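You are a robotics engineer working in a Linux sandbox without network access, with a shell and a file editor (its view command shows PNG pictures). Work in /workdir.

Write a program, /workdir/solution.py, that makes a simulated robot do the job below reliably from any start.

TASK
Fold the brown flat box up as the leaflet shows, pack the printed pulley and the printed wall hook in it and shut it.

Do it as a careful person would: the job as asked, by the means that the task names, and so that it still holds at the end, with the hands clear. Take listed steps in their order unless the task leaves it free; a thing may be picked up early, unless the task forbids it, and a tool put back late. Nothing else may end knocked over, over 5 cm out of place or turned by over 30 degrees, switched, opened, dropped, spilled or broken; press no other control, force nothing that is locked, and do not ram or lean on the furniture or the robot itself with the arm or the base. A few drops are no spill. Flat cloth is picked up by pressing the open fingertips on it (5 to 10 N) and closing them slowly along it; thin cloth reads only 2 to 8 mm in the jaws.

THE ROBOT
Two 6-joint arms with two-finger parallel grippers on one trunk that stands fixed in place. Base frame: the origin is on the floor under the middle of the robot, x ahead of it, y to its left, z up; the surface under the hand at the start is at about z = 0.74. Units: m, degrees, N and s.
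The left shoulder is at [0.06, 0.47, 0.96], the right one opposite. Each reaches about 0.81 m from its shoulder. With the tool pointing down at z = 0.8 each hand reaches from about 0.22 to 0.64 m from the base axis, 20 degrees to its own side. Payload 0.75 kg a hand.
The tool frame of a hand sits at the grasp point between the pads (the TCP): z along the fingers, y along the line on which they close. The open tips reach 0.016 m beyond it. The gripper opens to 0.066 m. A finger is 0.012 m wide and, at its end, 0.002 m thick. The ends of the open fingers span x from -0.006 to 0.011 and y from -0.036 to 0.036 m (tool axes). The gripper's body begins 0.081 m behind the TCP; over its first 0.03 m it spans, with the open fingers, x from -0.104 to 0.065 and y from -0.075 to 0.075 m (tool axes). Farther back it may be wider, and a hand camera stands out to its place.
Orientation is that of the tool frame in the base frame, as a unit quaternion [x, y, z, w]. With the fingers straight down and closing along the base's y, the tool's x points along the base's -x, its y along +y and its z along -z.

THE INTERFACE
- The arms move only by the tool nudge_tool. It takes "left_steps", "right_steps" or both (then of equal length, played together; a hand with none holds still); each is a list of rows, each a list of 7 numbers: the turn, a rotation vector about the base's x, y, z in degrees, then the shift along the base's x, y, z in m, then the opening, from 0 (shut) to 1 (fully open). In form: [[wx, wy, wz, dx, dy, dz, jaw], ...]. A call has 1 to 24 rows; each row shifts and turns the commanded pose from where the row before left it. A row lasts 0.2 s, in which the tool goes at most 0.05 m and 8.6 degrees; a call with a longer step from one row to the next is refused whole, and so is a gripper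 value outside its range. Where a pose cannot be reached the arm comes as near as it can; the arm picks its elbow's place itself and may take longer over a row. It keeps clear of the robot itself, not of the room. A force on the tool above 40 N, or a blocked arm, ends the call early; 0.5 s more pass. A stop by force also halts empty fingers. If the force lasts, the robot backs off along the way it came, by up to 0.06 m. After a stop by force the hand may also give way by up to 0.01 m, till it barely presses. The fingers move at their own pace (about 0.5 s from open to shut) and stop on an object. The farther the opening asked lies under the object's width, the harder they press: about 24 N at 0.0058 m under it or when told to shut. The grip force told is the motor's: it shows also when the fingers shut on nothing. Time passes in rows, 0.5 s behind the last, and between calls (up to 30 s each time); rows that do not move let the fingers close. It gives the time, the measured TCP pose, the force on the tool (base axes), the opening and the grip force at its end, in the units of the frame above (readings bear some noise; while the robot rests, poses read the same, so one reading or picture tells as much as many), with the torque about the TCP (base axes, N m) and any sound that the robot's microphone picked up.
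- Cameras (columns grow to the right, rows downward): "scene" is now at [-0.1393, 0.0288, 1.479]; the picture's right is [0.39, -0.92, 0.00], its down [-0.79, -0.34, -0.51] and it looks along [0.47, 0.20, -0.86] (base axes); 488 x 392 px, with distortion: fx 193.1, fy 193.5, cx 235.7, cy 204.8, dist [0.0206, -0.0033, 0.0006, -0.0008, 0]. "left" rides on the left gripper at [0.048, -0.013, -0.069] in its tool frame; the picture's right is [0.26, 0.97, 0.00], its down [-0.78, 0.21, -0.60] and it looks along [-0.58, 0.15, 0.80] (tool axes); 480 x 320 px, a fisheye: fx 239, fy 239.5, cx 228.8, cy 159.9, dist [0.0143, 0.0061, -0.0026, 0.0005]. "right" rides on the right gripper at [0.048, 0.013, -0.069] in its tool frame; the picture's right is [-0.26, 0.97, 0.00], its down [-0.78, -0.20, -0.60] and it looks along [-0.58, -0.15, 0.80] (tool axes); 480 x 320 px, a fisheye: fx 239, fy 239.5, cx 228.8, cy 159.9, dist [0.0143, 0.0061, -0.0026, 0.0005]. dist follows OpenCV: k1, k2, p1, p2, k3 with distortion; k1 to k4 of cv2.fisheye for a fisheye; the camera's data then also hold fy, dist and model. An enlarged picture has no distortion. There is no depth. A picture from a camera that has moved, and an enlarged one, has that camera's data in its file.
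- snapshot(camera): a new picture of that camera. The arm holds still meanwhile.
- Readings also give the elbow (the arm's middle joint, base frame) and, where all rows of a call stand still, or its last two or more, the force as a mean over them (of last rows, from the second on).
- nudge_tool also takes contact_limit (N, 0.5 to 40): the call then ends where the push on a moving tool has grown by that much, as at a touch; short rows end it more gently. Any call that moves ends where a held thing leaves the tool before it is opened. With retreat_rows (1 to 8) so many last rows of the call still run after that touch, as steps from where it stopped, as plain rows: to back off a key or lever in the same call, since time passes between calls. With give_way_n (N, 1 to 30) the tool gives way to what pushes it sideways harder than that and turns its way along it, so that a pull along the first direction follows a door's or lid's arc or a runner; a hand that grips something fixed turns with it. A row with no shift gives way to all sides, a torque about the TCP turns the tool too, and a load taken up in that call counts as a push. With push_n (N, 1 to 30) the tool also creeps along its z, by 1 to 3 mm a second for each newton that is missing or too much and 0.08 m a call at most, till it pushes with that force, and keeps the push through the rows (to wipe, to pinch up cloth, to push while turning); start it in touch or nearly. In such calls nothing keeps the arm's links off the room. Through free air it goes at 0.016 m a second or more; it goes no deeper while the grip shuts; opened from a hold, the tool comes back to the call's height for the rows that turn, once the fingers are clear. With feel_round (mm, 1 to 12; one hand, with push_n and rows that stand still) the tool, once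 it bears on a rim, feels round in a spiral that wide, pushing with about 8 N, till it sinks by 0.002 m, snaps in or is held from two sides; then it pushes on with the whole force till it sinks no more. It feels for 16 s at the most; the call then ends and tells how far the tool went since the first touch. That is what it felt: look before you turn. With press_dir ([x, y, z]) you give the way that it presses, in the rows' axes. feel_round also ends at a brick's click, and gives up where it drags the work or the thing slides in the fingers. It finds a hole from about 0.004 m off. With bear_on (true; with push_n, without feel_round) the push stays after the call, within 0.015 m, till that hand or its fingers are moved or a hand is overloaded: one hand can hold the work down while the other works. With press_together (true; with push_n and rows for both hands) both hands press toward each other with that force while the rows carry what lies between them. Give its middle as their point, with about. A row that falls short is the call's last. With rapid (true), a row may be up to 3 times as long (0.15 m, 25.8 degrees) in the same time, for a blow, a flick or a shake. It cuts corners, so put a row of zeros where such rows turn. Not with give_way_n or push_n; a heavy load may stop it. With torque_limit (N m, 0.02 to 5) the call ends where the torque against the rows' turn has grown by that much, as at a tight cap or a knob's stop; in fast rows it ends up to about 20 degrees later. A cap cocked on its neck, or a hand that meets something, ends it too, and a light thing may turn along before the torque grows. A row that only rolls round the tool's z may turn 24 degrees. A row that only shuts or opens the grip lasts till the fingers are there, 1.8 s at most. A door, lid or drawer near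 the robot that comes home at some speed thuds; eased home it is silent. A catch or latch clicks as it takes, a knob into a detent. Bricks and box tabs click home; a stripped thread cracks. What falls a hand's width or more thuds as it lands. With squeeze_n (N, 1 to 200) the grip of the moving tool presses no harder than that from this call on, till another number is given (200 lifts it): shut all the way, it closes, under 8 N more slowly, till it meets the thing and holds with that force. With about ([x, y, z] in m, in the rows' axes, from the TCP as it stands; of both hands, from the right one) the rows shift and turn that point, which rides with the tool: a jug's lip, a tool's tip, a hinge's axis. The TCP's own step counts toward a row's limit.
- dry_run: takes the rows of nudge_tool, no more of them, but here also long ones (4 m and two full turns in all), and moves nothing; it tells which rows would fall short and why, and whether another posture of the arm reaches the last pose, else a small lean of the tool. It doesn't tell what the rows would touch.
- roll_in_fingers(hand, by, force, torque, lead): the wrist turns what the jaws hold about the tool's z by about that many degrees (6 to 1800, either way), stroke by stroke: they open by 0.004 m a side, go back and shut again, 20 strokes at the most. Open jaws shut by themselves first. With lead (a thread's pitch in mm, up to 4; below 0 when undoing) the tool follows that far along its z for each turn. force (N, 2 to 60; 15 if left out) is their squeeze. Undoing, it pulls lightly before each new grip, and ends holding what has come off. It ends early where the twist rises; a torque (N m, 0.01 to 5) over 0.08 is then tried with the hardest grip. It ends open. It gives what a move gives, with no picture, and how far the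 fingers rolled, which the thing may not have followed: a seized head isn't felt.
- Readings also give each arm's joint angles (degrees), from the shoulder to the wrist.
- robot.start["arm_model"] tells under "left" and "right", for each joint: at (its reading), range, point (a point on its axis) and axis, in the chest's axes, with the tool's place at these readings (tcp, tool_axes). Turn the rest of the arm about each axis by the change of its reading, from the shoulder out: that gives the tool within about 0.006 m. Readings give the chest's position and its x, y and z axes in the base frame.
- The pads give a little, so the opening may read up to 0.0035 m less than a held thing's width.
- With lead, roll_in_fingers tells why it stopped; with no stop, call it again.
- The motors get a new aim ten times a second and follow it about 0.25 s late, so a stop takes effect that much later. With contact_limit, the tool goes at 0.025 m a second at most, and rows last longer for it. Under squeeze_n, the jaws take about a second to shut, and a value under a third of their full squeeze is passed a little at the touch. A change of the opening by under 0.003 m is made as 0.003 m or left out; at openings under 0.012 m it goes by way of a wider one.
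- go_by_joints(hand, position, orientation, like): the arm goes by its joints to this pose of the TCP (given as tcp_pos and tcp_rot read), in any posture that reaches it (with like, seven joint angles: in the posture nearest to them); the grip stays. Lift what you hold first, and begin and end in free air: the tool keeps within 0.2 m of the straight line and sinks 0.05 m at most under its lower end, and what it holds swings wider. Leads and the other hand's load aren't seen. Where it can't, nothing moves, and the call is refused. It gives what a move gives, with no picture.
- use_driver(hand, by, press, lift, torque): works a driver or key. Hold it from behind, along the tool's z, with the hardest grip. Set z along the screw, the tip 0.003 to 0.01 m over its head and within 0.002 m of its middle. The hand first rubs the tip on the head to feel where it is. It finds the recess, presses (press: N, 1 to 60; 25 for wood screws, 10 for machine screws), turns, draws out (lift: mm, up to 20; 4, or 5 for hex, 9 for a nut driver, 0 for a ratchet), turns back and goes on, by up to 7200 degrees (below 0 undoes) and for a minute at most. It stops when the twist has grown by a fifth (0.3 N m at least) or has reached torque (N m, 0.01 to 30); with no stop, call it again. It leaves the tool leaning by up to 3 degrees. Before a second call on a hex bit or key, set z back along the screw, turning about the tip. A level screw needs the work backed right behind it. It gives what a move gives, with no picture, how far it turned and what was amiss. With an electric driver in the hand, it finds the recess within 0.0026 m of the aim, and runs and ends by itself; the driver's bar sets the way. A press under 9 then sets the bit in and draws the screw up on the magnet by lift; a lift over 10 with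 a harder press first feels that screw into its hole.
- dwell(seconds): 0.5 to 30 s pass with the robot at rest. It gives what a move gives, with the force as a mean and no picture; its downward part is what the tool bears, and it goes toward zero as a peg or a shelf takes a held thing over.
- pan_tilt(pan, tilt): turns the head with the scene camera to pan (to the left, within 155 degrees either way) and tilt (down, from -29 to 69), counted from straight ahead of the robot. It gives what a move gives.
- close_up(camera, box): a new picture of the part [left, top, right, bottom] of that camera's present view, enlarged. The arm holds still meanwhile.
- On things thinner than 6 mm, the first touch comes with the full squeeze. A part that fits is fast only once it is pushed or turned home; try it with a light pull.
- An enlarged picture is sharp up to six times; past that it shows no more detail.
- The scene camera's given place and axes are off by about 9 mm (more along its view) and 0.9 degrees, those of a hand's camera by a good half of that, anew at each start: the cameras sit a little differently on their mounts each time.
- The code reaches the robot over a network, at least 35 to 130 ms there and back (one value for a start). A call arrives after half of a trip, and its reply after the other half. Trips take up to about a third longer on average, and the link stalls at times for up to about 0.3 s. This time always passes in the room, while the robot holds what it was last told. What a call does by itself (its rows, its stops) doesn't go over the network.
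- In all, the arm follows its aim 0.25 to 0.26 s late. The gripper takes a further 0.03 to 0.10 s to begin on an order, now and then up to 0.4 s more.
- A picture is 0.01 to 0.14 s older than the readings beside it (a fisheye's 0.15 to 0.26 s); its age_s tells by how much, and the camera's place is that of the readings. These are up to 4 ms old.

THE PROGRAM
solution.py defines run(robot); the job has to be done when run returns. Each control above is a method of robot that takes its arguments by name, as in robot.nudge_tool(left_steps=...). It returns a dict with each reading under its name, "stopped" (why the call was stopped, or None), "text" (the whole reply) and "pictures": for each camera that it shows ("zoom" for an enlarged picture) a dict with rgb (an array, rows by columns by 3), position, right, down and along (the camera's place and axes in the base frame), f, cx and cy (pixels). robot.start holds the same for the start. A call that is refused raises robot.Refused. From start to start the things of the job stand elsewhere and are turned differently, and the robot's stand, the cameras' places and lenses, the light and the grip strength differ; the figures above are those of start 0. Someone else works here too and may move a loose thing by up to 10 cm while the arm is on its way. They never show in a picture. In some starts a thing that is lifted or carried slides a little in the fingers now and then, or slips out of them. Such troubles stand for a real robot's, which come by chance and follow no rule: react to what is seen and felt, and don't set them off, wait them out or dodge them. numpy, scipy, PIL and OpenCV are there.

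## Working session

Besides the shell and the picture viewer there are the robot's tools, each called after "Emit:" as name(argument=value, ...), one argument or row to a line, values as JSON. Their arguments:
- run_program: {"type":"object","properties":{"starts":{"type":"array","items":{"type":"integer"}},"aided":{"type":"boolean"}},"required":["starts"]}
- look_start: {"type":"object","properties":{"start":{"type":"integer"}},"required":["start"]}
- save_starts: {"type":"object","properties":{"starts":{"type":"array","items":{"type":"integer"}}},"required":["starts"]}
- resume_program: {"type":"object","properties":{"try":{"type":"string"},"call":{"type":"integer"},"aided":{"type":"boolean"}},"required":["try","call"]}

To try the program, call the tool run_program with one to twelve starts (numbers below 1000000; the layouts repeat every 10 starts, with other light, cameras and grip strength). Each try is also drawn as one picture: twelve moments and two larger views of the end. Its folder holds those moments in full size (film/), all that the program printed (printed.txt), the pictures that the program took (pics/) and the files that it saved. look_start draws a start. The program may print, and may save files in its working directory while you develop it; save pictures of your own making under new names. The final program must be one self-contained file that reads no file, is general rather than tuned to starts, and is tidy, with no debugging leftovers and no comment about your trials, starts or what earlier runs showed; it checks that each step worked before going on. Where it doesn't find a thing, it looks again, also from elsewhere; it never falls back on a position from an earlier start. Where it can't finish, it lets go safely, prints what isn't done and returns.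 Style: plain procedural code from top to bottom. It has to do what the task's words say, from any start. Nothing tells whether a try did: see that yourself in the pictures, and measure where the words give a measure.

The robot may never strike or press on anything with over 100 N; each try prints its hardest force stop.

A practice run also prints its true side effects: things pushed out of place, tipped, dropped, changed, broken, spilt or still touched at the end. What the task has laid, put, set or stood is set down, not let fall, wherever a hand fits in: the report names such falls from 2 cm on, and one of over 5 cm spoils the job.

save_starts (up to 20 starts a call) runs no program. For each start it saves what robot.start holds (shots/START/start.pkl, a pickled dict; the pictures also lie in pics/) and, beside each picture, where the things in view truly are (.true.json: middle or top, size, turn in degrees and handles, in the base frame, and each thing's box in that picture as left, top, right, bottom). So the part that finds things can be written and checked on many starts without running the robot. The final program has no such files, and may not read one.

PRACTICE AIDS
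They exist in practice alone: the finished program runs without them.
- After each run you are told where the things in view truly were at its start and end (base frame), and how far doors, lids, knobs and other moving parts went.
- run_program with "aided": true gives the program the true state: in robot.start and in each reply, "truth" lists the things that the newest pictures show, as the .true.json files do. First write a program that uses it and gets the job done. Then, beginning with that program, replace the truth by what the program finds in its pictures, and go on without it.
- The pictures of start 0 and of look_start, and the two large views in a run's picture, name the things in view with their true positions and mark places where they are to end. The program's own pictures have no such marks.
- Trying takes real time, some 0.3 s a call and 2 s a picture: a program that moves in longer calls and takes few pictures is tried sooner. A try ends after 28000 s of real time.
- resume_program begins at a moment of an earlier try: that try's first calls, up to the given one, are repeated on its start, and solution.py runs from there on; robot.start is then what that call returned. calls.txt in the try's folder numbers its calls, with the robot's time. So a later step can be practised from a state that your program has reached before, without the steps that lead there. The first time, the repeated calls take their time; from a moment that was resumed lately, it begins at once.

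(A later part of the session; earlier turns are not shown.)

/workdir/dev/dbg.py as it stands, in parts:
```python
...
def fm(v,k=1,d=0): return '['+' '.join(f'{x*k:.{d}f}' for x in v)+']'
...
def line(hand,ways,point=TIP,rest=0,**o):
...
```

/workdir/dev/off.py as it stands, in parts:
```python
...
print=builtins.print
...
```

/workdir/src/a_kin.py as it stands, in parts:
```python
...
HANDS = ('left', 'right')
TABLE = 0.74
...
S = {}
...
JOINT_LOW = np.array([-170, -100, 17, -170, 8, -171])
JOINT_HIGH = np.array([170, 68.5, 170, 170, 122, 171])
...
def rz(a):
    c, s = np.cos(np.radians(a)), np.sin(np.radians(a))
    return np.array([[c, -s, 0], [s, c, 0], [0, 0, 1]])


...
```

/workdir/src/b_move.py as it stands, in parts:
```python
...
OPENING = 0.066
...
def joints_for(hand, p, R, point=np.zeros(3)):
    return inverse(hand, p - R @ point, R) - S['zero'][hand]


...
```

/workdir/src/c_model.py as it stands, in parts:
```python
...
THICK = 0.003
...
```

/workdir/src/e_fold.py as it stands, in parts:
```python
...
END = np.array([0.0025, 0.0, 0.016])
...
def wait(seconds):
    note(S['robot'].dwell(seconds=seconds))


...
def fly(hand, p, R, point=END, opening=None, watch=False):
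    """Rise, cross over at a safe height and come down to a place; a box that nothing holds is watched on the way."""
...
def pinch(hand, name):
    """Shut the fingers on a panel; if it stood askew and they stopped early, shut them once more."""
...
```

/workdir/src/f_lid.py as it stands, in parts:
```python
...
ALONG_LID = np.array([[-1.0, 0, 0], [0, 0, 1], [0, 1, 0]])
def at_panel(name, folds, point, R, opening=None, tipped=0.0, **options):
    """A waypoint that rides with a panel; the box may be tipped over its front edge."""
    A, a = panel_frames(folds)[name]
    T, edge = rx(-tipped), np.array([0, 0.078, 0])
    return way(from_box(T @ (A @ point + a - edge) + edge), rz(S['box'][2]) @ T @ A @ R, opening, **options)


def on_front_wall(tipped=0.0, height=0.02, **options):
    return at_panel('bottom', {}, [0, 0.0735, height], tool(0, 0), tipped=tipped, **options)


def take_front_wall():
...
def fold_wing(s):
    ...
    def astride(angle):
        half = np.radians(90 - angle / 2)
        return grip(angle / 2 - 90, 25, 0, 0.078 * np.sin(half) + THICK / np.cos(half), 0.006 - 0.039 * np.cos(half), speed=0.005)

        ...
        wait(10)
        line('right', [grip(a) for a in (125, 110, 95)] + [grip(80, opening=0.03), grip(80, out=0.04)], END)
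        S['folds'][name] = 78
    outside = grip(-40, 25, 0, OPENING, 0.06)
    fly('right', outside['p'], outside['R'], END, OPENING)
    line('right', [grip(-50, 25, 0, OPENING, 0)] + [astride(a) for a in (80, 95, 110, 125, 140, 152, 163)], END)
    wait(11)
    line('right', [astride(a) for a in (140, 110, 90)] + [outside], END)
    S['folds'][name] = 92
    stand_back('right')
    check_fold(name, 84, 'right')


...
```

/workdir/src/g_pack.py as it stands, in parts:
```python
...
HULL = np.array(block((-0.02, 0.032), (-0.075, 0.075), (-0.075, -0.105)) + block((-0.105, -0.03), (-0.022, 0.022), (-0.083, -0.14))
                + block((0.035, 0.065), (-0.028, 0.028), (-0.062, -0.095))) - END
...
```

```bash
cd /workdir; cat src/d_see.py src/d_see2.py
```

```text
# ---------------------------------------------------------------- cameras

def camera_axes(pic):
    return np.column_stack([pic['right'], pic['down'], pic['along']])


def placed(pic, position, axes):
    return dict(pic, position=position, right=axes[:, 0], down=axes[:, 1], along=axes[:, 2])


def nudged(pic, x):
    """The picture with its camera shifted by x[:3] (mm) and turned by x[3:] (degrees)."""
    return placed(pic, pic['position'] + np.asarray(x[:3]) / 1000, turn(x[3:]) @ camera_axes(pic))


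def on_hand(pic, zero, mount):
    """A hand camera's picture, placed by the joints' zeros and the mount's error."""
    hand, (p0, R0) = pic['hand'], pic['read']
    p, R = forward(hand, inverse(hand, p0, R0) + zero)
    return placed(pic, p + R @ (R0.T @ (pic['told'][0] - p0) + mount[:3] / 1000), R @ turn(mount[3:]) @ R0.T @ pic['told'][1])


def corrected(pic):
    if 'hand' in pic:
        return on_hand(pic, S['zero'][pic['hand']], S['mount'][pic['hand']])
    return nudged(placed(pic, *pic['told']), S['mount']['scene'])


def take(camera, box=None):
    """A picture, or an enlarged part of one, with its camera where the calibration puts it."""
    if box is None:
        pic = note(S['robot'].snapshot(camera=camera))['pictures'][camera]
    else:
        pic = note(S['robot'].close_up(camera=camera, box=[int(round(v)) for v in box]))['pictures']['zoom']
    pic = dict(pic, told=(np.array(pic['position']), camera_axes(pic)))
    if camera in HANDS:
        pic.update(hand=camera, read=read_pose(camera))
    return corrected(pic)


def close_look(centre, half):
    """The scene camera's enlarged view of what lies within about `half` of a point."""
    scene = corrected(S['scene'])
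    u, v = project(scene, centre)[0]
    k = half * scene['f'] / ((centre - scene['position']) @ scene['along'])
    height, width = scene['rgb'].shape[:2]
    wide = k * width / height
    u, v = np.clip(u, wide, width - wide), np.clip(v, k, height - k)
    return take('scene', [u - wide, v - k, u + wide, v + k])


def project(pic, points):
    x, y, z = ((np.atleast_2d(points) - pic['position']) @ camera_axes(pic)).T
    k = pic.get('dist')
    if pic.get('model') == 'fisheye':
        r = np.hypot(x, y) + 1e-12
        t = np.arctan2(r, z)
        s = t * (1 + k[0] * t ** 2 + k[1] * t ** 4 + k[2] * t ** 6 + k[3] * t ** 8) / r
        a, b = x * s, y * s
    else:
        z = np.maximum(z, 1e-4)
        a, b = x / z, y / z
        if k is not None:
            r2 = a * a + b * b
            s = 1 + k[0] * r2 + k[1] * r2 ** 2 + k[4] * r2 ** 3
            a, b = (a * s + 2 * k[2] * a * b + k[3] * (r2 + 2 * a * a),
                    b * s + k[2] * (r2 + 2 * b * b) + 2 * k[3] * a * b)
    return np.column_stack([pic['cx'] + pic['f'] * a, pic['cy'] + pic.get('fy', pic['f']) * b])


def sample(image, uv):
    uv = np.clip(uv, -1e4, 1e4).astype('float32')
    return cv2.remap(image, uv[..., 0], uv[..., 1], cv2.INTER_LINEAR, borderValue=(np.nan,) * 4)


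def top_view(pic, xs, ys, z):
    """The picture's colours on a level grid (rows along x, columns along y)."""
    X, Y = np.meshgrid(xs, ys, indexing='ij')
    uv = project(pic, np.column_stack([X.ravel(), Y.ravel(), np.full(X.size, z)]))
    return sample(pic['rgb'].astype('float32'), uv.reshape(*X.shape, 2))


def brownness(pic):
    if 'brown' not in pic:
        rgb = cv2.GaussianBlur(pic['rgb'].astype('float32'), (0, 0), 0.8)
        brown = rgb[..., 0] - rgb[..., 2]
        if 'hand' in pic:
            dark = (rgb.sum(2) < 0.3 * np.percentile(rgb.sum(2), 80)).astype('uint8')
            dark = cv2.dilate(cv2.morphologyEx(dark, cv2.MORPH_OPEN, np.ones((7, 7))), np.ones((5, 5)))
            brown[dark > 0] = np.nan
        pic['brown'] = brown
    return pic['brown']


def flat_outline(names):
    """Points on the upper cut edges of these flat panels, and points just outside them (box frame)."""
    e = np.vstack([CUT_EDGES[n] for n in names])
    points = np.column_stack([e[:, :2], np.full(len(e), THICK)])
    return points, np.column_stack([e[:, 2:], np.zeros(len(e))])


def find_outline(pic, points, outward, reach):
    """Where the card's colour ends, within `reach` pixels across each outline point: pixels, normals, found."""
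    brown = brownness(pic)
    uv = project(pic, points)
    along = project(pic, points + 0.001 * np.cross(UP, outward)) - uv
    normal = np.column_stack([along[:, 1], -along[:, 0]])
    normal /= np.linalg.norm(normal, axis=1)[:, None] + 1e-9
    normal *= np.sign(((project(pic, points + 0.001 * outward) - uv) * normal).sum(1))[:, None]
    s = np.arange(-reach - 2, reach + 2.01, 0.5)
    profile = sample(brown, uv[:, None] + s[None, :, None] * normal[:, None])
    fall, s = np.nan_to_num(profile[:, :-6] - profile[:, 6:]), s[3:-3]
    peaks = (fall >= np.roll(fall, 1, 1)) & (fall >= np.roll(fall, -1, 1))
    i = 1 + (fall * peaks * (1 - 0.3 * np.abs(s) / reach))[:, 1:-1].argmax(1)
    a, b, c = (fall[np.arange(len(uv)), i + d] for d in (-1, 0, 1))
    offset = s[i] + 0.5 * np.clip(0.5 * (a - c) / np.minimum(a - 2 * b + c, -1e-6), -1, 1)
    found = (b > 0.22 * (np.nanpercentile(brown, 90) - np.nanpercentile(brown, 10))) & (b >= a) & (b >= c)
    return uv + offset[:, None] * normal, normal, found


def outline_errors(pic, points, match):
    pixels, normal, found = match
    return ((project(pic, points[found]) - pixels[found]) * normal[found]).sum(1)


def fit_flat(pic, names, pose, reaches, doubt=0.0):
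    """The pose that lays these flat panels' outline on a picture whose distance is in doubt, and how many points agree."""
    points, outward = flat_outline(names)
    scale, x = np.array([0.001, 0.001, 0.3]), np.zeros(4)

    def view(x):
        return nudged(pic, np.r_[doubt * x[3] * pic['along'], 0, 0, 0]), from_box(points, pose + x[:3] * scale)

    for reach in reaches:
        match = find_outline(*view(x), outward @ rz(pose[2]).T, reach)
        fit = least_squares(lambda x: np.r_[outline_errors(*view(x), match), 0.05 * x], x, loss='cauchy', f_scale=max(reach / 5, 0.7))
        x = fit.x
    return pose + x[:3] * scale, int((np.abs(fit.fun[:-4]) < 3).sum())


def search_blank(scene):
    """The flat blank's rough pose: where its shape best covers brown and is ringed by something else."""
    cell = 0.005
    xs, ys = np.arange(-0.1, 1.05, cell), np.arange(-0.85, 0.85, cell)
    r, g, b = np.nan_to_num(top_view(scene, xs, ys, TABLE)).transpose(2, 0, 1)
    warmth = (r - b) / (r + g + b + 30)
    low, high = np.percentile(warmth[70:150, 100:240], [20, 92])
    card = (np.clip((warmth - low) / (high - low), 0, 1) * (g < r) * (g > b)).astype('float32')
    best = (-1, None)
    for yaw in range(-180, 180, 4):
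        shape = np.zeros((141, 141), 'uint8')
        for panel in PANELS.values():
            corners = np.array(panel[3]) @ rz(yaw)[:2, :2].T / cell + 70
            cv2.fillPoly(shape, [np.round(corners[:, ::-1]).astype('int32')], 1)
        ring = cv2.dilate(shape, np.ones((7, 7))) - shape
        score = cv2.matchTemplate(card, (shape / shape.sum() - ring / ring.sum()).astype('float32'), cv2.TM_CCORR)
        i, j = np.unravel_index(score.argmax(), score.shape)
        if score[i, j] > best[0]:
            best = (score[i, j], (xs[i + 70], ys[j + 70], yaw))
    return best


def locate_blank():
    for pan, tilt in ((None, None), (-15, 55), (15, 45)):
        if pan is not None:
            note(S['robot'].pan_tilt(pan=pan, tilt=tilt))
        S['scene'] = take('scene')
        score, pose = search_blank(S['scene'])
        if score > 0.3:
            pic = close_look(from_box([0, -0.06, 0], pose), 0.24)
            S['box'], agree = fit_flat(pic, PANELS, pose, (20, 14, 8, 4), doubt=1)
            if agree > 100:
                return pic
    raise Failed('the flat box was not found')


def fit_camera(pic, points, outward, reaches):
    """The outline's pixels in a picture whose camera may stand well off its told place."""
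    x = np.zeros(6)
    for reach in reaches:
        match = find_outline(nudged(pic, x), points, outward, reach)
        x = least_squares(lambda x: np.r_[outline_errors(nudged(pic, x), points, match), x / [15, 15, 15, 4, 4, 4] * reach / 6],
                          x, loss='cauchy', f_scale=max(reach / 5, 0.5)).x
    pixels, normal, found = match
    found[found] = np.abs(outline_errors(nudged(pic, x), points, match)) < 0.8
    return pixels, normal, found


def calibration_views(hand):
    """Joint angles from which a hand's camera sees the blank, with the wrist turned in different ways."""
    side = 1 if hand == 'left' else -1
    centre = from_box([0, -0.05, 0])
    views = []
    for roll, tilt, lean, height in ((0, 35, 0, 0.23), (-60, 25, 30, 0.17), (-110, 30, -10, 0.21), (-40, 10, -40, 0.15),
                                     (30, 40, -35, 0.14), (100, 30, 15, 0.20), (70, 15, 45, 0.15), (0, 45, 35, 0.17)):
        bearing = heading(centre - SHOULDER[hand])
        R = tool(bearing + side * lean, tilt, side * roll)
        sight = R @ unit([-0.4, 0, 0.9])
        p = centre + sight * (height + 0.07) / min(sight[2], -0.75) - R @ [0.048, 0, -0.069]
        p[2] = TABLE + height
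        p[0] = np.clip(p[0], 0.30 + 0.1 * R[0, 2], 0.52)
        for _ in range(40):
            q = joints_for(hand, p, R)
            if q[1] < 60 and q[2] > 35:
                break
            p[:2] -= 0.01 * unit((p - SHOULDER[hand])[:2])
        if joint_margin(q) > 5:
            views.append(q)
    return views


def fingertip_pixels(pics):
    """The corners of the two open fingertips in a hand's pictures: the tops of what stays dark in all of them."""
    grey = np.median([pic['rgb'].mean(2) for pic in pics], axis=0).astype('float32')
    grey = cv2.resize(grey, None, fx=4, fy=4, interpolation=cv2.INTER_CUBIC)
    dark = cv2.morphologyEx((grey < 0.6 * np.median(grey[:400])).astype('uint8'), cv2.MORPH_OPEN, np.ones((3, 3)))
    _, labels = cv2.connectedComponents(dark)
    pixels = []
    for s, middle in zip((-1, 1), project(pics[0], finger_points(pics[0], [0.005, 0.042, -0.01]))):
        v, u = np.nonzero(labels == labels[int(4 * middle[1]), int(4 * middle[0])])
        top = np.argmin(v + 0.5 * s * u)
        pixels.append([(u[top] + 0.5) / 4 - 0.5, (v[top] + 0.5) / 4 - 0.5])
    return np.array(pixels)


def finger_points(pic, point):
    """A point of one open finger and its twin on the other, where they were when the picture was taken."""
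    p, R = forward(pic['hand'], inverse(pic['hand'], *pic['read']) + S['zero'][pic['hand']])
    return p + (np.array([[1, -1, 1], [1, 1, 1]]) * point) @ R.T


def adjust_cameras(shots, tips):
    """Fit joint zeros, camera mounts and the blank's pose to the outlines and fingertips that the pictures show."""
    points, _ = flat_outline(PANELS)
    pose, axes = S['box'].copy(), S['scene']['told'][1]
    spread = np.r_[np.tile([0.8, 0.8, 0.8, 2.5, 2.5, 4, 4, 4, 4, 0.4, 0.4, 0.4], 2), 6, 6, 16, 0.7, 0.7, 0.7]

    def unpack(x):
        for i, hand in enumerate(HANDS):
            S['zero'][hand], S['mount'][hand] = x[12 * i:12 * i + 6], x[12 * i + 6:12 * i + 12]
        S['mount']['scene'] = np.r_[axes @ x[24:27], x[27:30]]
        S['box'] = pose + x[30:] * [0.001, 0.001, 0.3]

    def errors(x):
        unpack(x)
        return np.concatenate([outline_errors(corrected(pic), from_box(points), match)[::2] / 1.5 for pic, match in shots]
                              + [(project(corrected(pic), finger_points(pic, TIP_CORNER)) - pixels).ravel() / 0.8 for pic, pixels in tips]
                              + [x[:30] / spread, x[30:] / 30])

    start = np.r_[S['zero']['left'], S['mount']['left'], S['zero']['right'], S['mount']['right'],
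                  S['mount']['scene'][:3] @ axes, S['mount']['scene'][3:], 0, 0, 0]
    unpack(least_squares(errors, start, loss='soft_l1', x_scale='jac', max_nfev=25).x)
    return [np.sqrt(np.mean(outline_errors(corrected(pic), from_box(points), match) ** 2)) for pic, match in shots]


def calibrate():
    """Use the flat blank as a target to find the joints' zeros and where the three cameras really sit."""
    points, outward = flat_outline(PANELS)
    for _ in range(4):
        before = locate_blank()
        pose = S['box'].copy()
        pics = [before]
        for hand in HANDS:
            for q in calibration_views(hand):
                swing({hand: q}, OPENING, rest=3)
                pics.append(take(hand))
            swing({hand: park_joints(hand)})
        pics.append(locate_blank())
        if np.all(np.abs(S['box'] - pose) < [0.002, 0.002, 0.5]):
            break
    else:
        raise Failed('the flat box did not lie still')
    seen = [[pic for pic in pics if pic.get('hand') == hand] for hand in HANDS]
    tips = [(own[0], fingertip_pixels(own)) for own in seen]
    for reaches in ((40, 25, 14, 7, 3), (8, 4, 2)):
        shots = [(pic, fit_camera(corrected(pic), from_box(points), outward @ rz(S['box'][2]).T,
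                                  reaches if 'hand' in pic else (14, 7, 3))) for pic in pics]
        shots = [shot for shot in shots if shot[1][2].sum() > 50]
        errors = adjust_cameras(shots, tips)
    for hand in HANDS:
        hold_joints(hand, S['aim'][hand])
    for hand in HANDS:
        if sum(e < 2 and shot[0].get('hand') == hand for e, shot in zip(errors, shots)) < 4:
            raise Failed('the %s hand camera could not be calibrated' % hand)
    for pic in (pics[-1], seen[0][0], seen[1][0]):
        learn_colours(corrected(pic))
    learn_clutter()


def begin(robot):
    S.clear()
    S.update(robot=robot, reading=robot.start, aim={}, goal={}, way={}, command={}, doubt={}, opening=dict.fromkeys(HANDS, OPENING),
             folds={}, colours={}, clutter=False, clicks=0,
             zero={hand: np.zeros(6) for hand in HANDS}, mount={camera: np.zeros(6) for camera in (*HANDS, 'scene')})
    for hand in HANDS:
        S['way'][hand] = np.array([0, 0.3, 0, 0, 0, 0])
        S['command'][hand] = command_for(hand, read_joints(hand), S['way'][hand])
        hold_joints(hand, read_joints(hand))
    swing({hand: park_joints(hand) for hand in HANDS})
    note(robot.pan_tilt(pan=0, tilt=52))




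# ---------------------------------------------------------------- seeing the half-folded box and the parts
# Every picture is laid out on the table's plane, where a thing covers the shadow that it casts from the camera.

CELL = 0.0015
GRID = np.arange(0.15, 0.85, CELL), np.arange(-0.55, 0.45, CELL)
SLABS = {name: np.array([(x, y, z) for x, y in panel[3] for z in (0, THICK)]) for name, panel in PANELS.items()}


def cast(eye, points):
    """Where the rays from a camera through these points meet the table."""
    rays = points - eye
    return eye[:2] + rays[:, :2] * (TABLE - eye[2]) / np.minimum(rays[:, 2:], -0.02)


def shadow(eye, pose, frames):
    mask = np.zeros((len(GRID[0]), len(GRID[1])), 'uint8')
    for name, (A, a) in frames.items():
        cells = (cast(eye, from_box(SLABS[name] @ A.T + a, pose)) - [GRID[0][0], GRID[1][0]]) / CELL
        cv2.fillConvexPoly(mask, cv2.convexHull(np.round(16 * cells[:, ::-1]).astype('int32')), 1, shift=4)
    return mask


def table_colours(pic):
    rgb = top_view(dict(pic, rgb=cv2.GaussianBlur(pic['rgb'], (0, 0), 0.8)), *GRID, TABLE)
    r, g, b = np.nan_to_num(rgb).transpose(2, 0, 1)
    return (r - b) / (r + g + b + 30), r + g + b, g < 0.9 * b


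def learn_colours(pic):
    """How warm the table and the card look to this camera, and how bright the card is."""
    warmth, bright, _ = table_colours(pic)
    card = shadow(pic['position'], S['box'], panel_frames({}))
    lit = bright > 0.4 * np.percentile(bright[card > 0], 90)
    around, card = (cv2.dilate(card, np.ones((21, 21))) > card) & lit, (card > 0) & lit
    S['colours'][pic.get('hand', 'scene')] = np.percentile(warmth[around], 35), np.median(warmth[card]), np.median(bright[card])


def card_votes(pic):
    """+1 where the picture shows card, -1 where it shows something else, 0 where it cannot tell."""
    table, card, usual = S['colours'][pic.get('hand', 'scene')]
    warmth, bright, purple = table_colours(pic)
    votes = np.clip(4 * ((warmth - table) / (card - table) - 0.55), -1, 1)
    dark = cv2.morphologyEx(((bright < 0.55 * usual) & (votes < 0)).astype('uint8'), cv2.MORPH_OPEN, np.ones((3, 3)))
    votes[(dark > 0) | (bright < 0.25 * usual) | purple | S['clutter']] = 0
    return votes.astype('float32')


def learn_clutter():
    """Leave out the places around the flat box that could be taken for card, such as the floor."""
    scene = corrected(S['scene'])
    blank = cv2.dilate(shadow(scene['position'], S['box'], panel_frames({})), np.ones((15, 15)))
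    S['clutter'] = cv2.dilate(((card_votes(scene) > -0.3) & (blank == 0)).astype('uint8'), np.ones((7, 7))) > 0


def match_box(pics, free=(), steps=(8, 4, 2, 1, 0.5)):
    """The pose and the free folds whose shadows cover the card best, and how well their rims agree (1 at best)."""
    views = [(pic['position'], card_votes(pic)) for pic in pics]
    scale = np.array([0.001, 0.001, 0.4] + [1.0] * len(free))

    def shadows(x):
        frames = panel_frames({**S['folds'], **dict(zip(free, x[3:]))})
        return [(shadow(eye, x[:3], frames), votes) for eye, votes in views]

    def score(x):
        return sum(cv2.mean(votes, mask)[0] * cv2.countNonZero(mask) for mask, votes in shadows(x))

    x = np.r_[S['box'], [S['folds'].get(name, 0) for name in free]]
    for step in steps:
        best, improved = score(x), True
        while improved:
            improved = False
            for move in step * np.vstack([np.diag(scale), -np.diag(scale)]):
                while (tried := score(x + move)) > best:
                    x, best, improved = x + move, tried, True
        if step == 8:
            for i in range(3, len(x)):
                x = max((np.r_[x[:i], angle, x[i + 1:]] for angle in (x[i], *range(0, 101, 10))), key=score)
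    mask, votes = shadows(x)[0]
    inner, outer = mask > cv2.erode(mask, np.ones((11, 11))), cv2.dilate(mask, np.ones((11, 11))) > mask
    agree = (votes[inner].sum() - votes[outer].sum()) / (np.abs(votes[inner | outer]).sum() + 100)
    return x[:3], dict(zip(free, x[3:])), agree


def box_picture(half=0.22):
    return close_look(from_box([0, -0.06, 0.03]), half)


def away(pose, distance, degrees):
    return np.linalg.norm(S['box'][:2] - pose[:2]) > distance or abs(S['box'][2] - pose[2]) > degrees


def lid_folds():
    """Once the back wall is up, it and the lid stand free."""
    return ('back', 'lid') if S['folds'].get('back') else ()


def locate():
    """Find the box's pose anew; while its lid lies flat, the lid's cut edges tell it best."""
    free = lid_folds()
    for half in (0.22, 0.26, 0.3, 0.22):
        pic, before = box_picture(half), S['box']
        S['box'], folds, agree = match_box([pic], free)
        if agree > 0.6 and not away(before, 0.03, 10):
            S['folds'].update(folds)
            if not free:
                flat = [name for name, (A, _) in panel_frames(S['folds']).items() if A[2, 2] > 0.999]
                S['box'], _ = fit_flat(pic, flat, S['box'], (8, 4))
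            return
    raise Failed('the box was not found')


def watch_box():
    if away(match_box([box_picture()], steps=(4, 2, 1))[0], 0.007, 3):
        raise Failed('the box has moved')


def check_fold(name, least, *hands):
    """Measure a fold with the scene camera and the cameras of these hands."""
    free = dict.fromkeys((*lid_folds(), name))
    angle = match_box([box_picture()] + [take(hand) for hand in hands], free, (8, 4, 2))[1][name]
    if angle < least:
        S['folds'][name] = max(angle, 0)
        raise Failed('the %s stands at only %.0f degrees' % (name, angle))


# name: the outline, the place to grip it and the width there. The hook is gripped across its x.
PARTS = {'pulley': (0.025 * np.array([rz(a)[0, :2] for a in range(0, 360, 15)]), (0, 0), 0.05),
         'wall hook': (np.array([(-36, -18), (36, -18), (36, 18), (7, 18), (7, 11), (29, 11), (29, -3), (21, -11), (-36, -11)]) / 1000,
                       (-0.014, -0.0145), 0.007)}
PART_HEIGHT = 0.019


def part_colour(name, rgb):
    r, g, b = np.nan_to_num(rgb).transpose(2, 0, 1)
    if name == 'pulley':
        return (np.minimum(g, b) - r > 0.08 * (r + g + b) + 4) & (b > 0.78 * g) & (g > 0.8 * b)
    return (np.minimum(r, b) - g > 0.05 * (r + g + b) + 3) & (b > 0.6 * r) & (r > 0.6 * b)


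def fit_part(name, pic, near, reach):
    """A part's place, turn and side up within `reach` of a point, and how well its shape fits there."""
    cell, size = 0.001, 70
    xs, ys = (c + np.arange(-reach - size * cell, reach + size * cell, cell) for c in near[:2])
    seen = part_colour(name, top_view(pic, xs, ys, TABLE)).astype('float32')
    seen = cv2.morphologyEx(seen, cv2.MORPH_CLOSE, np.ones((5, 5)))
    best = dict(fit=0.0)
    for yaw, mirror in [(0, 1)] if name == 'pulley' else [(yaw, mirror) for yaw in range(0, 360, 4) for mirror in (1, -1)]:
        outline, shape = near[:2] + (PARTS[name][0] * [1, mirror]) @ rz(yaw)[:2, :2].T, np.zeros((2 * size + 1, 2 * size + 1), 'uint8')
        for z in np.linspace(TABLE, TABLE + PART_HEIGHT, 6):
            corners = (cast(pic['position'], np.column_stack([outline, np.full(len(outline), z)])) - near[:2]) / cell + size
            cv2.fillPoly(shape, [np.round(16 * corners[:, ::-1]).astype('int32')], 1, shift=4)
        shared = cv2.matchTemplate(seen, shape.astype('float32'), cv2.TM_CCORR)
        i, j = np.unravel_index(shared.argmax(), shared.shape)
        fit = shared[i, j] / (shape.sum() + seen[i:i + 2 * size + 1, j:j + 2 * size + 1].sum() - shared[i, j])
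        if fit > best['fit']:
            best = dict(fit=fit, place=np.array([xs[i + size], ys[j + size], TABLE]), yaw=yaw, mirror=mirror)
    return best


def search_part(name, pic):
    """The patch of a picture that is most like the part in colour and shape."""
    cell = 0.003
    xs, ys = np.arange(0.24, 0.80, cell), np.arange(-0.42, 0.42, cell)
    seen = part_colour(name, top_view(pic, xs, ys, TABLE + PART_HEIGHT / 2)).astype('uint8')
    _, _, stats, middles = cv2.connectedComponentsWithStats(seen)
    areas, parts = stats[1:, 4] * cell ** 2, [dict(fit=0.0)]
    for k in [k for k in np.argsort(np.abs(areas - 0.0024)) if 0.0003 < areas[k] < 0.005][:2]:
        near = np.array([xs[0] + cell * middles[k + 1, 1], ys[0] + cell * middles[k + 1, 0], TABLE])
        parts.append(fit_part(name, pic if 'hand' in pic else close_look(near, 0.09), near, 0.03))
    return max(parts, key=lambda part: part['fit'])


def find_part(name):
    """Look for a part with the scene camera; if that does not show it whole, with each hand's camera too."""
    parts = [search_part(name, close_look(np.array([0.52, 0, TABLE]), 0.32))]
    for hand, x, y, azimuth in (('right', 0.52, -0.25, 60), ('left', 0.52, 0.25, -60), ('right', 0.36, -0.36, 0), ('left', 0.36, 0.16, -90)):
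        if parts[-1]['fit'] > 0.65:
            break
        swing({hand: joints_for(hand, np.array([x, y, 1.0]), tool(azimuth, 0))}, OPENING, rest=3)
        parts.append(search_part(name, take(hand)))
        stand_back(hand)
    part = max(parts, key=lambda part: part['fit'])
    if part['fit'] < 0.35:
        raise Failed('the %s was not found' % name)
    return part
```

```bash
cd /workdir; cat dev/dbg.py dev/reach.py dev/mk.sh dev/s.sh dev/g.sh /tmp/t4.py /tmp/t3.py; ls runs | tail -15
```

```text
# ======== development aids
import builtins, pickle, glob, time
np.set_printoptions(precision=4,suppress=True,linewidth=200)
D={'n':0,'truth':{}}
def print(*a,**k):
    with open('log.txt','a') as f: builtins.print(*a,file=f,**k)
_note=note
def note(r):
    D['n']+=1
    for t in r.get('truth',[]): D['truth'][t['name'].replace('brown flat box ','')]=t
    if 'clock' in r:
        extra=[l for l in r['text'].split('\n') if not l.startswith(('stops so far','clock','left_','right_','chest','head pan','left joints allow','right joints allow'))]
        if extra: print('   !',D['n'],[e[:230] for e in extra])
    return _note(r)
SHORT={'right side':'sN','left side':'sF','right front ear':'fN','left front ear':'fF','right back ear':'bN','left back ear':'bF','front wall':'F','wall top':'T','inner wall':'I','back wall':'B','lid':'L','right lid wing':'wN','left lid wing':'wF','lid flap':'P'}
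def fm(v,k=1,d=0): return '['+' '.join(f'{x*k:.{d}f}' for x in v)+']'
def truebox():
    b=D['truth']['brown flat box']; return np.array([*b['centre'][:2],(b['yaw'])%360-180])
def tstate(ang=None):
    T=D['truth']; b=T.get('brown flat box')
    if not b: return ''
    return ' '.join(['box',fm(to_box(b['centre']),1000),f"{truebox()[2]-S['box'][2]:.0f}/{b['tilt']}"]+[f"{s}={T[n]['now']:.0f}" for n,s in SHORT.items() if n in T and (s in ang.split() if ang else abs(T[n]['now'])>1.5)])
def show(h,tag='',ang=None,point=TIP):
    save(D['n'],True); p,R,_=S['goal'][h]; t=tip_at(h,point)
    print(D['n'],tag,h[0],'tip',fm(to_box(t),1000),'err',fm(to_box(t)-to_box(p+R@point),1000),'F',fm(np.array(S['reading'][h+'_force'])@rz(S['box'][2])),tstate(ang))
def save(tag,quiet=False):
    a={k:v for k,v in S.items() if k not in('robot','dbg')}
    a['reading']={k:v for k,v in a['reading'].items() if k not in('pictures','truth')}
    if 'scene' in a: a['scene']={k:(v if k!='rgb' else v.shape) for k,v in a['scene'].items() if k!='brown'}
    pickle.dump((a,D),open(f'state_{tag}.pkl','wb'))
    if not quiet: print('SAVED',tag,'call',D['n'])
def load(robot,run,tag):
    st=open('/workdir/dev/start.txt').read().strip() if False else '*'
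    a,b=pickle.load(open(glob.glob(f'/workdir/runs/{run}*/state_{tag}.pkl')[0],'rb')); S.update(a); S.setdefault('doubt',{}); D.update(b); S['robot']=robot
    if isinstance(S['scene']['rgb'],tuple): S['scene']['rgb']=np.zeros(S['scene']['rgb'],'uint8')
bp=lambda *p: from_box(p)
def look(X=0,Y=0,half=0.14): return close_look(bp(X,Y,0.03),half)
def bR(az,tilt,lean=0,roll=0):
    return rz(S['box'][2]) @ ry(lean) @ tool(az,tilt,roll)
def goto(hand,p,R,point=TIP,opening=None):
    swing({hand:joints_for(hand,p,R,point)},opening)

import sys as _sys
def where(skip=('line','attempt','wait','play','swing','where','_w','report','run','<module>','<lambda>')):
    f=_sys._getframe(1); out=[]
    while f:
        if f.f_code.co_name in globals() and f.f_code.co_name not in skip: out.append((f.f_code.co_name,f.f_lineno-f.f_code.co_firstlineno))
        f=f.f_back
    return out
_line,_wait,_locate,_standback=line,wait,locate,stand_back
def _changes():
    T=D['truth']; b=T.get('brown flat box'); last=D.setdefault('last',{})
    if not b: return ''
    o=[]
    for n,s in SHORT.items():
        if n in T and s in D.get('ang','').split(): last[s]=T[n]['now']; o.append(f"{s}={last[s]:.1f}")
        elif n in T and abs(T[n]['now']-last.get(s,0))>1.5: last[s]=T[n]['now']; o.append(f"{s}={last[s]:.0f}")
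    return ' '.join(['box',fm(to_box(b['centre']),1000),f"{(truebox()[2]-S['box'][2]+180)%360-180:.0f}/{b['tilt']:.0f}"]+o)
def line(hand,ways,point=TIP,rest=0,**o):
    t=_line(hand,ways,point,rest,**o); w=where() or [('run',0)]
    if not S.get('offline'):
        save(D['n'],True)
        if w[0][0] not in D.get('quiet',('fly','stand_back','let_go')):
            p,R,_=S['goal'][hand]; a=tip_at(hand,point); r=S['reading']
            print(D['n'],'%s:%d'%w[0],hand[0],fm(to_box(a),1000),'e',fm(to_box(a)-to_box(p+R@point),1000),'F',fm(np.array(r[hand+'_force'])@rz(S['box'][2])),f"g{gap(hand)*1000:.0f}/{r[hand+'_grasp_force']:.0f}",_changes())
            if D.get('film') and w[0][0] in D['film']: look(*D.get('at',(0,0,0.16)))
    return t
def locate(*a,**k):
    r=_locate(*a,**k) if not S.get('offline') else 999
    if not S.get('offline'): save(D['n'],True); print(D['n'],'located',fm(S['box'],1,3),r,tstate(),'t=%.0f'%S['reading']['clock'])
    return r

_check_fold,_watch,_match,_perform,_find_part,_plan=check_fold,watch_box,match_box,perform,find_part,plan_grip
def match_box(pics,free=(),*a,**k):
    r=_match(pics,free,*a,**k); T=D['truth']
    if 'brown flat box' in T:
        tb=truebox(); d=(r[0]-tb); d[2]=(d[2]+180)%360-180
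        print(D['n'],'  match',len(pics),fm(d*[1000,1000,1],1,1),{n:int(v) for n,v in r[1].items()},'%.2f'%r[2])
    else: print(D['n'],'  match',len(pics),fm(r[0],1,3),{n:int(v) for n,v in r[1].items()},'%.2f'%r[2])
    return r
def perform(what,*a):
    D['todo']=what; save(D['n'],True); print('==',D['n'],what,'t=%.0f'%S['reading']['clock'],tstate())
    return _perform(what,*a)
def find_part(name):
    p=_find_part(name); t=D['truth'].get('printed '+name)
    print(D['n'],'found',name,fm(p['place'][:2],1,3),p['yaw'],p['mirror'],'%.2f'%p['fit'],t and (t['centre'],t['yaw'],t['tilt'])); return p
def plan_grip(name,part):
    r=_plan(name,part)
    if not S.get('offline'): print(D['n'],'plan',*r[:3],fm(r[3],1000))
    return r
def go_on(robot,run,tag,first=None,last=None,steps=None):
    load(robot,run,tag); names=[s[0] for s in STEPS]
    i=names.index(D['todo']) if first is None else first
    for st in STEPS[i:last]:
        if not perform(*st): print('GAVE UP'); break
    print('== end',D['n'],'t=%.0f'%S['reading']['clock'],tstate()); save(D['n'],True)
_run=run
def run(robot):
    _run(robot); print('== end',D['n'],'t=%.0f'%S['reading']['clock'],tstate())
_together=together
def together(ways,point):
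    _together(ways,point)
    if not S.get('offline'):
        w=where(skip=('together','where'))[0]; r=S['reading']
        print(D['n'],'%s:%d'%w,*[f"{h[0]} {fm(to_box(tip_at(h,point)),1000)} e {fm(to_box(tip_at(h,point))-to_box(S['goal'][h][0]+S['goal'][h][1]@point),1000)} F {fm(np.array(r[h+'_force'])@rz(S['box'][2]))}" for h in HANDS],_changes())
def upto(robot,last):
    begin(robot); calibrate()
    for st in STEPS[:last]:
        if not perform(*st): print('GAVE UP'); break
    print('== end',D['n'],'t=%.0f'%S['reading']['clock'],tstate()); save(D['n'],True)
# offline: joint margins of every step under perturbations
exec(open('/workdir/dev/off.py').read())
import collections
rng=np.random.default_rng(0)
class R0:
    def __getattr__(s,k): return lambda **a: dict(S['reading'],text='',stopped=None)
REC=collections.defaultdict(list)
def note(r): return r
def play(tracks,rest=0):
    w=where(skip=('line','wait','play','swing','where','together','fly','rise','<module>'))
    for h,tr in tracks.items():
        for q,o in tr:
            m=np.minimum(q-JOINT_LOW,JOINT_HIGH-q); p,Rm=forward(h,q+S['zero'][h]); H=p+(HULL+END)@Rm.T
            REC[cur].append((m.min(),h,int(m.argmin())+1,w[0] if w else '',np.maximum(H[:,0]-0.21,H[:,2]-0.81).min(),H[:,2].min()-TABLE))
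        q,o=tr[-1]; S['aim'][h]=q; S['opening'][h]=o; p,Rm=forward(h,q)
        S['reading'].update({h+'_tcp_pos':p,h+'_tcp_rot':Rotation.from_matrix(Rm).as_quat(),h+'_finger_gap':max(o,0.005),h+'_grasp_force':20*(o<0.003)+2})
    S['clicks']+=1
_jm=joint_margin
def line_track(hand,ways,point=TIP,_f=line_track):
    global joint_margin
    joint_margin=lambda q:9
    try: return _f(hand,ways,point)
    finally: joint_margin=_jm
def locate(): pass
watch_box=locate
def check_fold(*a): pass
def learn_command(*a): pass
FOLDS={6:dict(inner=90),7:dict(inner=90,back=42,lid=0),12:dict(inner=90,back=42,lid=0),5:dict(top=20,front=54)}
def trial(i,pose=None,n=24,dp=0.011,da=4.2):
    global cur
    st=STEPS[i]; cur=i; REC[i]=[]; worst=[]
    for k in range(n):
        S.clear(); S.update(offline=True,robot=R0(),reading={},aim={},goal={},way={},command={},doubt={},opening=dict.fromkeys(HANDS,OPENING),clicks=0,
            zero={h:rng.uniform(-1,1,6)*[1.2,.6,.6,4,4,5.5] for h in HANDS},folds=dict(FOLDS.get(i if i<7 else 7,{})))
        if 'back' in S['folds']: S['folds'].update(back=rng.uniform(35,48))
        a=rng.uniform(0,6.3); S['box']=np.array(pose or st[1])+[dp*np.cos(a),dp*np.sin(a),da*rng.choice([-1,1])]
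        for h in HANDS: hold_joints(h,inverse(h,np.array([0.38,0.27*SIDE[h]-0.07,0.98]),tool(-60*SIDE[h],10))); play({h:[(S['aim'][h],OPENING)]})
        n0=len(REC[i]); st[2](*st[3:]); worst.append(min(r[0] for r in REC[i][n0:]))
    d={}
    for m,h,j,w,room,low in REC[i]:
        k=(h,j,w); d[k]=min(d.get(k,99),m)
    b=min(REC[i],key=lambda r:r[4])
    return '%d %s bad %d/%d body %.0f %s low %.0f | '%(i,st[0][9:],sum(w<0 for w in worst),n,1000*b[4],b[3],1000*min(r[5] for r in REC[i]))+'; '.join('%s j%d %s:%d %.0f'%(k[0][0],k[1],*k[2],v) for k,v in sorted(d.items(),key=lambda kv:kv[1])[:4] if k[2])
if __name__=='__main__' and len(sys.argv)>1:
    for i in sys.argv[1:]: print(trial(int(i)))
#!/bin/bash
cd /workdir; cat src/*.py dev/dbg.py - > solution.py
#!/bin/bash
# summary of the last N runs
cd /workdir; for d in $(ls -d runs/* | tail -${1:-1}); do echo "#### $d"; python3 - $d <<'PY'
import sys,re
out=[]
for l in open(sys.argv[1]+'/log.txt'):
    l=l.rstrip()
    if l.startswith('=='):
        m=re.match(r'== (\d+) (.*) t=(\d+)',l)
        out.append('['+m.group(1)+' '+' '.join(m.group(2).replace('fold the ','').replace(' the','').split()[:2])+']' if m else '\n'+l)
    elif re.search('Try|Stop|Not done|While|stopped|GAVE|FAILED|packed',l) and 'left the tool' not in l: out.append('\n   '+l[:150]+'\n')
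    elif 'heard' in l: out.append(re.search('heard: ([^\']*)',l).group(1)[:30])
    elif re.search(r'match [23]',l): out.append(re.search(r'\{.*\}',l).group(0).split(': ')[-1][:-1])
    elif ' plan ' in l: out.append('plan:'+'/'.join(l.split()[2:5]))
    elif ' found ' in l: out.append('f'+l.split('] ')[1].split()[2])
print(' '.join(out))
PY
done
#!/bin/bash
cd /workdir; d=$(ls -d runs/* | tail -1); echo $d; grep -v "match" $d/log.txt | sed 's/ run:0//' | cut -c1-${1:-170}
exec(open('/workdir/dev/off.py').read())
S.update(zero={h:np.zeros(6) for h in HANDS},folds={'back':42})
def poses(s,end=140):
    name=('far' if s>0 else 'near')+' wing'
    def grip(angle, slant=60, out=0.0):
        R = rz(s * slant) @ ALONG_LID @ rz(90 - 90 * s)
        return at_panel(name, {**S['folds'], name: angle}, [s * 0.097, -0.222, THICK / 2] - out * R[:, 2], R)
    return [grip(0,25,0.05),grip(0,25),grip(70,25),grip(70),grip(100),grip(end),grip(-45,25,0.04),grip(-45,25),grip(-10,25)]
for s in (-1,1):
    res=[]
    for x in np.arange(0.37,0.46,0.02):
        for y in np.arange(-0.06,0.11,0.02):
            for yaw in range(-30,26,5):
                S['box']=np.array([x,y,yaw])
                P=poses(s); c=[comfort('right',w['p'],w['R']) for w in P]
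                H=np.vstack([w['p']+HULL@w['R'].T for w in P])
                room=np.maximum(H[:,0]-0.21,H[:,2]-0.81).min()
                w=on_front_wall(); cl=comfort('left',w['p'],w['R'])
                res.append((min(min(c),cl,room*400),x,y,yaw,np.round(c),cl,room,H[:,2].min()))
    res.sort(key=lambda r:-r[0])
    for r in res[:8]: print(s,'%.0f %.2f %.2f %d'%r[:4],r[4],'%.0f %.3f %.3f'%r[5:])
exec(open('/workdir/dev/off.py').read())
d=sorted(glob.glob('/workdir/runs/*'))[-1]
fs=sorted(glob.glob(d+'/pics/*zoom.png'))[-int(sys.argv[1]):]
sheet([cv2.resize(bright(getpic(f)['rgb']),None,fx=.7,fy=.7,interpolation=cv2.INTER_AREA) for f in fs],4)
074_start9
075_start3
075_start5
075_start9
076_start5
077_start9
078_start4
078_start5
078_start9
079_start3
080_start4
080_start5
080_start9
081_start4
082_start4
```

```bash
cd /workdir; cat dev/off.py; cat > /tmp/t5.py <<'E'
exec(open('/workdir/dev/off.py').read())
S.update(zero={h:np.zeros(6) for h in HANDS},folds={'back':42})
def grip(s,roll,angle, slant=60, out=0.0,radius=0.02):
    name=('far' if s>0 else 'near')+' wing'
    R = rz(s * slant) @ ALONG_LID @ rz(roll)
    return at_panel(name, {**S['folds'], name: angle}, [s * (0.077+radius), -0.222, THICK / 2] - out * R[:, 2], R)
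def ev(w):
    q=joints_for('right',w['p'],w['R'],END); H=w['p']+HULL@w['R'].T
    return q,np.maximum(H[:,0]-0.21,H[:,2]-0.81).min(),H[:,2].min()-TABLE
if __name__=='__main__':
  for s,pose in ((-1,(0.395,-0.025,13)),(1,(0.39,0.04,-20))):
    S['box']=np.array(pose)
    for roll in (0,180):
        print(s,roll)
        for a in ((0,25,0.05),(0,25),(35,25),(70,25),(0,60),(35,60),(70,60),(100,60),(139,60),(-40,25,0,0.06),(-50,25,0,0),(-10,25,0,0)):
            q,room,low=ev(grip(s,roll,*a)); print('  ',a,fm(q),'%.0f %.0f'%(room*1000,low*1000))
E
python3 /tmp/t5.py
```

```text
import sys,json,glob
exec(''.join(open(f).read() for f in sorted(glob.glob('/workdir/src/*.py')))+open('/workdir/dev/dbg.py').read())
from PIL import Image
print=builtins.print
def getpic(f):
    p=json.load(open(f[:-4]+'.json')); p={k:(np.array(v) if isinstance(v,list) else v) for k,v in p.items()}
    p['rgb']=np.array(Image.open(f).convert('RGB')); return p
def bright(a):
    a=a/255.; return np.ascontiguousarray((np.clip(a/np.percentile(a,99.5),0,1)**0.7*255).astype('uint8'))
def sheet(ims,c=4,f='/tmp/all.png'):
    h=max(i.shape[0] for i in ims); w=max(i.shape[1] for i in ims); W=np.zeros((h*((len(ims)+c-1)//c),w*min(c,len(ims)),3),'uint8')
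    for k,i in enumerate(ims): W[k//c*h:k//c*h+i.shape[0],k%c*w:k%c*w+i.shape[1]]=i
    Image.fromarray(W).save(f)
-1 0
   (0, 25, 0.05) [11 1 148 93 43 -71] 68 120
   (0, 25) [20 11 144 108 41 -81] 54 90
   (35, 25) [28 5 137 74 25 -8] 66 131
   (70, 25) [30 9 124 35 37 64] 98 159
   (0, 60) [46 23 157 -171 71 -128] 12 56
   (35, 60) [56 5 142 -100 28 -169] 45 115
   (70, 60) [51 12 116 -26 47 133] 94 164
   (100, 60) [44 25 93 -6 75 129] 124 172
   (139, 60) [33 46 66 13 107 139] 162 125
   (-40, 25, 0, 0.06) [4 28 143 98 65 -132] 37 41
   (-50, 25, 0, 0) [9 27 133 95 65 -127] 74 64
   (-10, 25, 0, 0) [17 16 140 106 46 -90] 67 82
-1 180
   (0, 25, 0.05) [12 1 149 94 43 108] 72 122
   (0, 25) [20 11 145 109 41 98] 42 92
   (35, 25) [29 4 138 75 24 173] 66 130
   (70, 25) [31 8 123 35 37 -115] 95 154
   (0, 60) [47 24 157 -169 72 52] -9 53
   (35, 60) [57 6 142 -100 28 11] 47 117
   (70, 60) [52 12 116 -26 47 -46] 104 174
   (100, 60) [44 26 92 -6 75 -51] 126 183
   (139, 60) [33 47 64 13 107 -40] 160 128
   (-40, 25, 0, 0.06) [4 29 144 99 65 46] 6 21
   (-50, 25, 0, 0) [9 27 133 95 65 52] 66 39
   (-10, 25, 0, 0) [17 16 141 107 46 88] 32 85
1 0
   (0, 25, 0.05) [13 28 104 61 65 -14] 163 122
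   (0, 25) [19 32 104 66 60 -16] 155 92
   (35, 25) [25 28 99 47 55 -27] 151 130
   (70, 25) [33 22 102 30 46 -40] 133 154
   (0, 60) [18 57 67 57 101 -4] 212 53
   (35, 60) [27 53 55 34 102 -11] 206 117
   (70, 60) [38 44 62 9 92 -21] 156 174
   (100, 60) [49 35 77 -13 76 -23] 117 183
   (139, 60) [62 27 102 -50 58 -7] 62 128
   (-40, 25, 0, 0.06) [11 39 111 86 64 -6] 148 21
   (-50, 25, 0, 0) [18 32 121 99 61 -2] 104 39
   (-10, 25, 0, 0) [20 31 110 73 59 -14] 133 85
1 180
   (0, 25, 0.05) [14 27 105 61 65 166] 133 120
   (0, 25) [19 31 105 66 60 164] 116 90
   (35, 25) [25 27 100 48 55 152] 117 131
   (70, 25) [33 22 103 31 45 139] 118 159
   (0, 60) [18 56 68 57 101 176] 197 56
   (35, 60) [27 52 58 34 102 168] 192 115
   (70, 60) [38 43 63 9 92 159] 159 164
   (100, 60) [49 34 79 -13 76 157] 118 172
   (139, 60) [62 26 103 -50 57 173] 61 125
   (-40, 25, 0, 0.06) [11 38 112 86 64 174] 140 41
   (-50, 25, 0, 0) [19 31 121 99 61 179] 107 64
   (-10, 25, 0, 0) [20 30 111 74 59 166] 110 82
```

```bash
cd /workdir; python3 - <<'E'
p='src/f_lid.py'; s=open(p).read()
s=s.replace("R = rz(s * slant) @ ALONG_LID @ rz(90 - 90 * s)","R = rz(s * slant) @ ALONG_LID")
open(p,'w').write(s)
E
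python3 dev/reach.py 7 8 9; grep -n "" src/f_lid.py | sed -n 66,100p
```

```text
7 far wing in bad 2/24 body 50 ('fold_wing', 22) low -6 | r j3 fold_wing:27 -6; r j5 fold_wing:27 -1; r j5 fold_wing:24 12; r j2 pinch:2 12
8 near wing in bad 0/24 body 4 ('fold_wing', 27) low 21 | r j5 fold_wing:20 3; r j5 fold_wing:22 7; r j5 fold_wing:24 10; r j3 fold_wing:17 14
9 flap in bad 0/24 body 83 ('take_front_wall', 6) low 86 | l j2 take_front_wall:6 16; l j2 take_front_wall:4 17; l j2 pinch:2 17; l j2 take_front_wall:3 21
66:    stand_back('right')
67:    check_fold('back', 30, 'right')
68:
69:
70:def fold_wing(s):
71:    """Turn a wing in by its faces, then squeeze it against the lid so far that it springs back to a right angle."""
72:    name = ('far' if s > 0 else 'near') + ' wing'
73:
74:    def grip(angle, slant=60, out=0.0, opening=None, radius=0.02, **options):
75:        R = rz(s * slant) @ ALONG_LID
76:        point = [s * (0.077 + radius), -0.222, THICK / 2] - out * R[:, 2]
77:        return at_panel(name, {**S['folds'], name: angle}, point, R, opening, **options)
78:
79:    def astride(angle):
80:        half = np.radians(90 - angle / 2)
81:        return grip(angle / 2 - 90, 25, 0, 0.078 * np.sin(half) + THICK / np.cos(half), 0.006 - 0.039 * np.cos(half), speed=0.005)
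82:
83:    take_front_wall()
84:    start = S['folds'].get(name, 0)
85:    if start < 75:
86:        first = grip(start, 25, 0.05)
87:        fly('right', first['p'], first['R'], END, 0.036)
88:        line('right', [grip(start, 25)], END)
89:        pinch('right', name)
90:        line('right', [grip(a, 25) for a in np.linspace(start, 70, 7)] + [grip(70, 25, opening=0.016), grip(70)], END)
91:        pinch('right', name)
92:        line('right', [grip(a) for a in (80, 90, 100, 110, 120, 128, 134, 139)], END, rest=1)
93:        wait(10)
94:        line('right', [grip(a) for a in (125, 110, 95)] + [grip(80, opening=0.03), grip(80, out=0.04)], END)
95:        S['folds'][name] = 78
96:    outside = grip(-40, 25, 0, OPENING, 0.06)
97:    fly('right', outside['p'], outside['R'], END, OPENING)
98:    line('right', [grip(-50, 25, 0, OPENING, 0)] + [astride(a) for a in (80, 95, 110, 125, 140, 152, 163)], END)
99:    wait(11)
100:    line('right', [astride(a) for a in (140, 110, 90)] + [outside], END)
```

```bash
cd /workdir; python3 - <<'E'
p='src/f_lid.py'; s=open(p).read()
a=s.index("    take_front_wall()\n    start = S['folds'].get(name, 0)"); b=s.index("    S['folds'][name] = 92")
s=s[:a]+'''    take_front_wall()
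    start, beside = S['folds'].get(name, 0), grip(0, 25, 0, OPENING, 0.06)
    if start < 75:
        first = grip(start, 25, 0.05)
        fly('right', first['p'], first['R'], END, 0.036)
        line('right', [grip(start, 25)], END)
        pinch('right', name)
        line('right', [grip(a, 25) for a in np.linspace(start, 70, 7)] + [grip(70, 25, opening=0.016), grip(70)], END)
        pinch('right', name)
        line('right', [grip(a) for a in (80, 90, 100, 110, 120, 128, 134, 139)], END, rest=1)
        wait(10)
        line('right', [grip(a) for a in (125, 110, 95)] + [grip(80, opening=0.03), grip(80, 25, radius=0.06), grip(40, 25, radius=0.07), beside], END)
        S['folds'][name] = 78
    else:
        fly('right', beside['p'], beside['R'], END, OPENING)
    line('right', [grip(-50, 25, 0, OPENING, 0)] + [astride(a) for a in (80, 95, 110, 125, 140, 152, 163)], END)
    wait(11)
    line('right', [astride(a) for a in (140, 110, 90)] + [beside], END)
'''+s[b:]
open(p,'w').write(s)
E
python3 dev/reach.py 7 8 9
cat > /tmp/t6.py <<'E'
exec(open('/tmp/t5.py').read().split("if __name__")[0])
def path(s,sl):
    return [grip(s,0,*a) for a in ((0,sl,0.05),(0,sl),(20,sl),(35,sl),(50,sl),(70,sl),(70,60),(100,60),(139,60),(80,sl,0,0.06),(40,sl,0,0.07),(20,sl,0,0.07),(0,sl,0,0.06),(-50,25,0,0),(-10,25,0,0))]
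W=np.array([1,2.5,0.5,1,1,1])
def merit(s,sl):
    m=99
    for B in (35,47):
        S['folds']['back']=B
        for w in path(s,sl):
            q,room,low=ev(w); m=min(m,(np.minimum(q-JOINT_LOW,JOINT_HIGH-q)*W).min(),room*600,low*800)
    w=on_front_wall(); q=joints_for('left',w['p'],w['R'],END)
    return min(m,(np.minimum(q-JOINT_LOW,JOINT_HIGH-q)*W).min())
for sl in (15,25):
  res=[]
  for x in np.arange(0.38,0.45,0.02):
    for y in np.arange(-0.04,0.09,0.03):
        for yaw in range(-25,26,5):
            S['box']=np.array([x,y,yaw]); res.append((merit(-1,sl),merit(1,sl),x,y,yaw))
  for key in (lambda r:-r[0],lambda r:-r[1],lambda r:-min(r[:2])):
    print(sl,' | '.join('%.0f %.0f (%.2f %.2f %d)'%r for r in sorted(res,key=key)[:5]))
E
python3 /tmp/t6.py
```

```text
7 far wing in bad 0/24 body 50 ('fold_wing', 22) low 13 | r j2 pinch:2 12; r j2 fold_wing:20 12; r j2 fold_wing:22 15; r j5 fold_wing:20 16
8 near wing in bad 1/24 body 14 ('fold_wing', 28) low 46 | r j5 fold_wing:24 -1; r j5 fold_wing:20 3; r j5 fold_wing:22 7; r j5 stand_back:2 10
9 flap in bad 0/24 body 83 ('take_front_wall', 6) low 86 | l j2 take_front_wall:6 16; l j2 take_front_wall:4 17; l j2 pinch:2 17; l j2 take_front_wall:3 21
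15 11 -29 (0.38 -0.04 15) | 11 -29 (0.40 -0.01 10) | 11 -29 (0.44 -0.04 5) | 11 -29 (0.38 -0.01 15) | 11 -29 (0.42 -0.04 10)
15 -18 9 (0.38 -0.04 -25) | -18 9 (0.38 -0.04 -20) | -13 9 (0.38 -0.04 -15) | -8 9 (0.38 -0.04 -10) | -4 9 (0.38 -0.04 -5)
15 5 9 (0.38 -0.04 5) | 1 8 (0.40 -0.04 0) | -0 9 (0.38 -0.04 0) | -0 8 (0.38 -0.01 0) | -0 7 (0.42 -0.04 -5)
25 10 -34 (0.38 -0.04 20) | 10 -34 (0.40 -0.04 15) | 9 -31 (0.42 -0.04 10) | 9 -31 (0.38 -0.01 15) | 8 -31 (0.38 -0.04 15)
25 -18 9 (0.38 -0.04 -25) | -18 9 (0.38 -0.04 -20) | -13 9 (0.38 -0.04 -15) | -8 9 (0.38 -0.04 -10) | -9 9 (0.38 -0.04 -5)
25 -4 9 (0.38 -0.04 0) | -4 9 (0.42 -0.01 -15) | -3 -4 (0.38 -0.04 5) | -5 -4 (0.44 -0.04 -20) | -5 -4 (0.42 0.08 -10)
```

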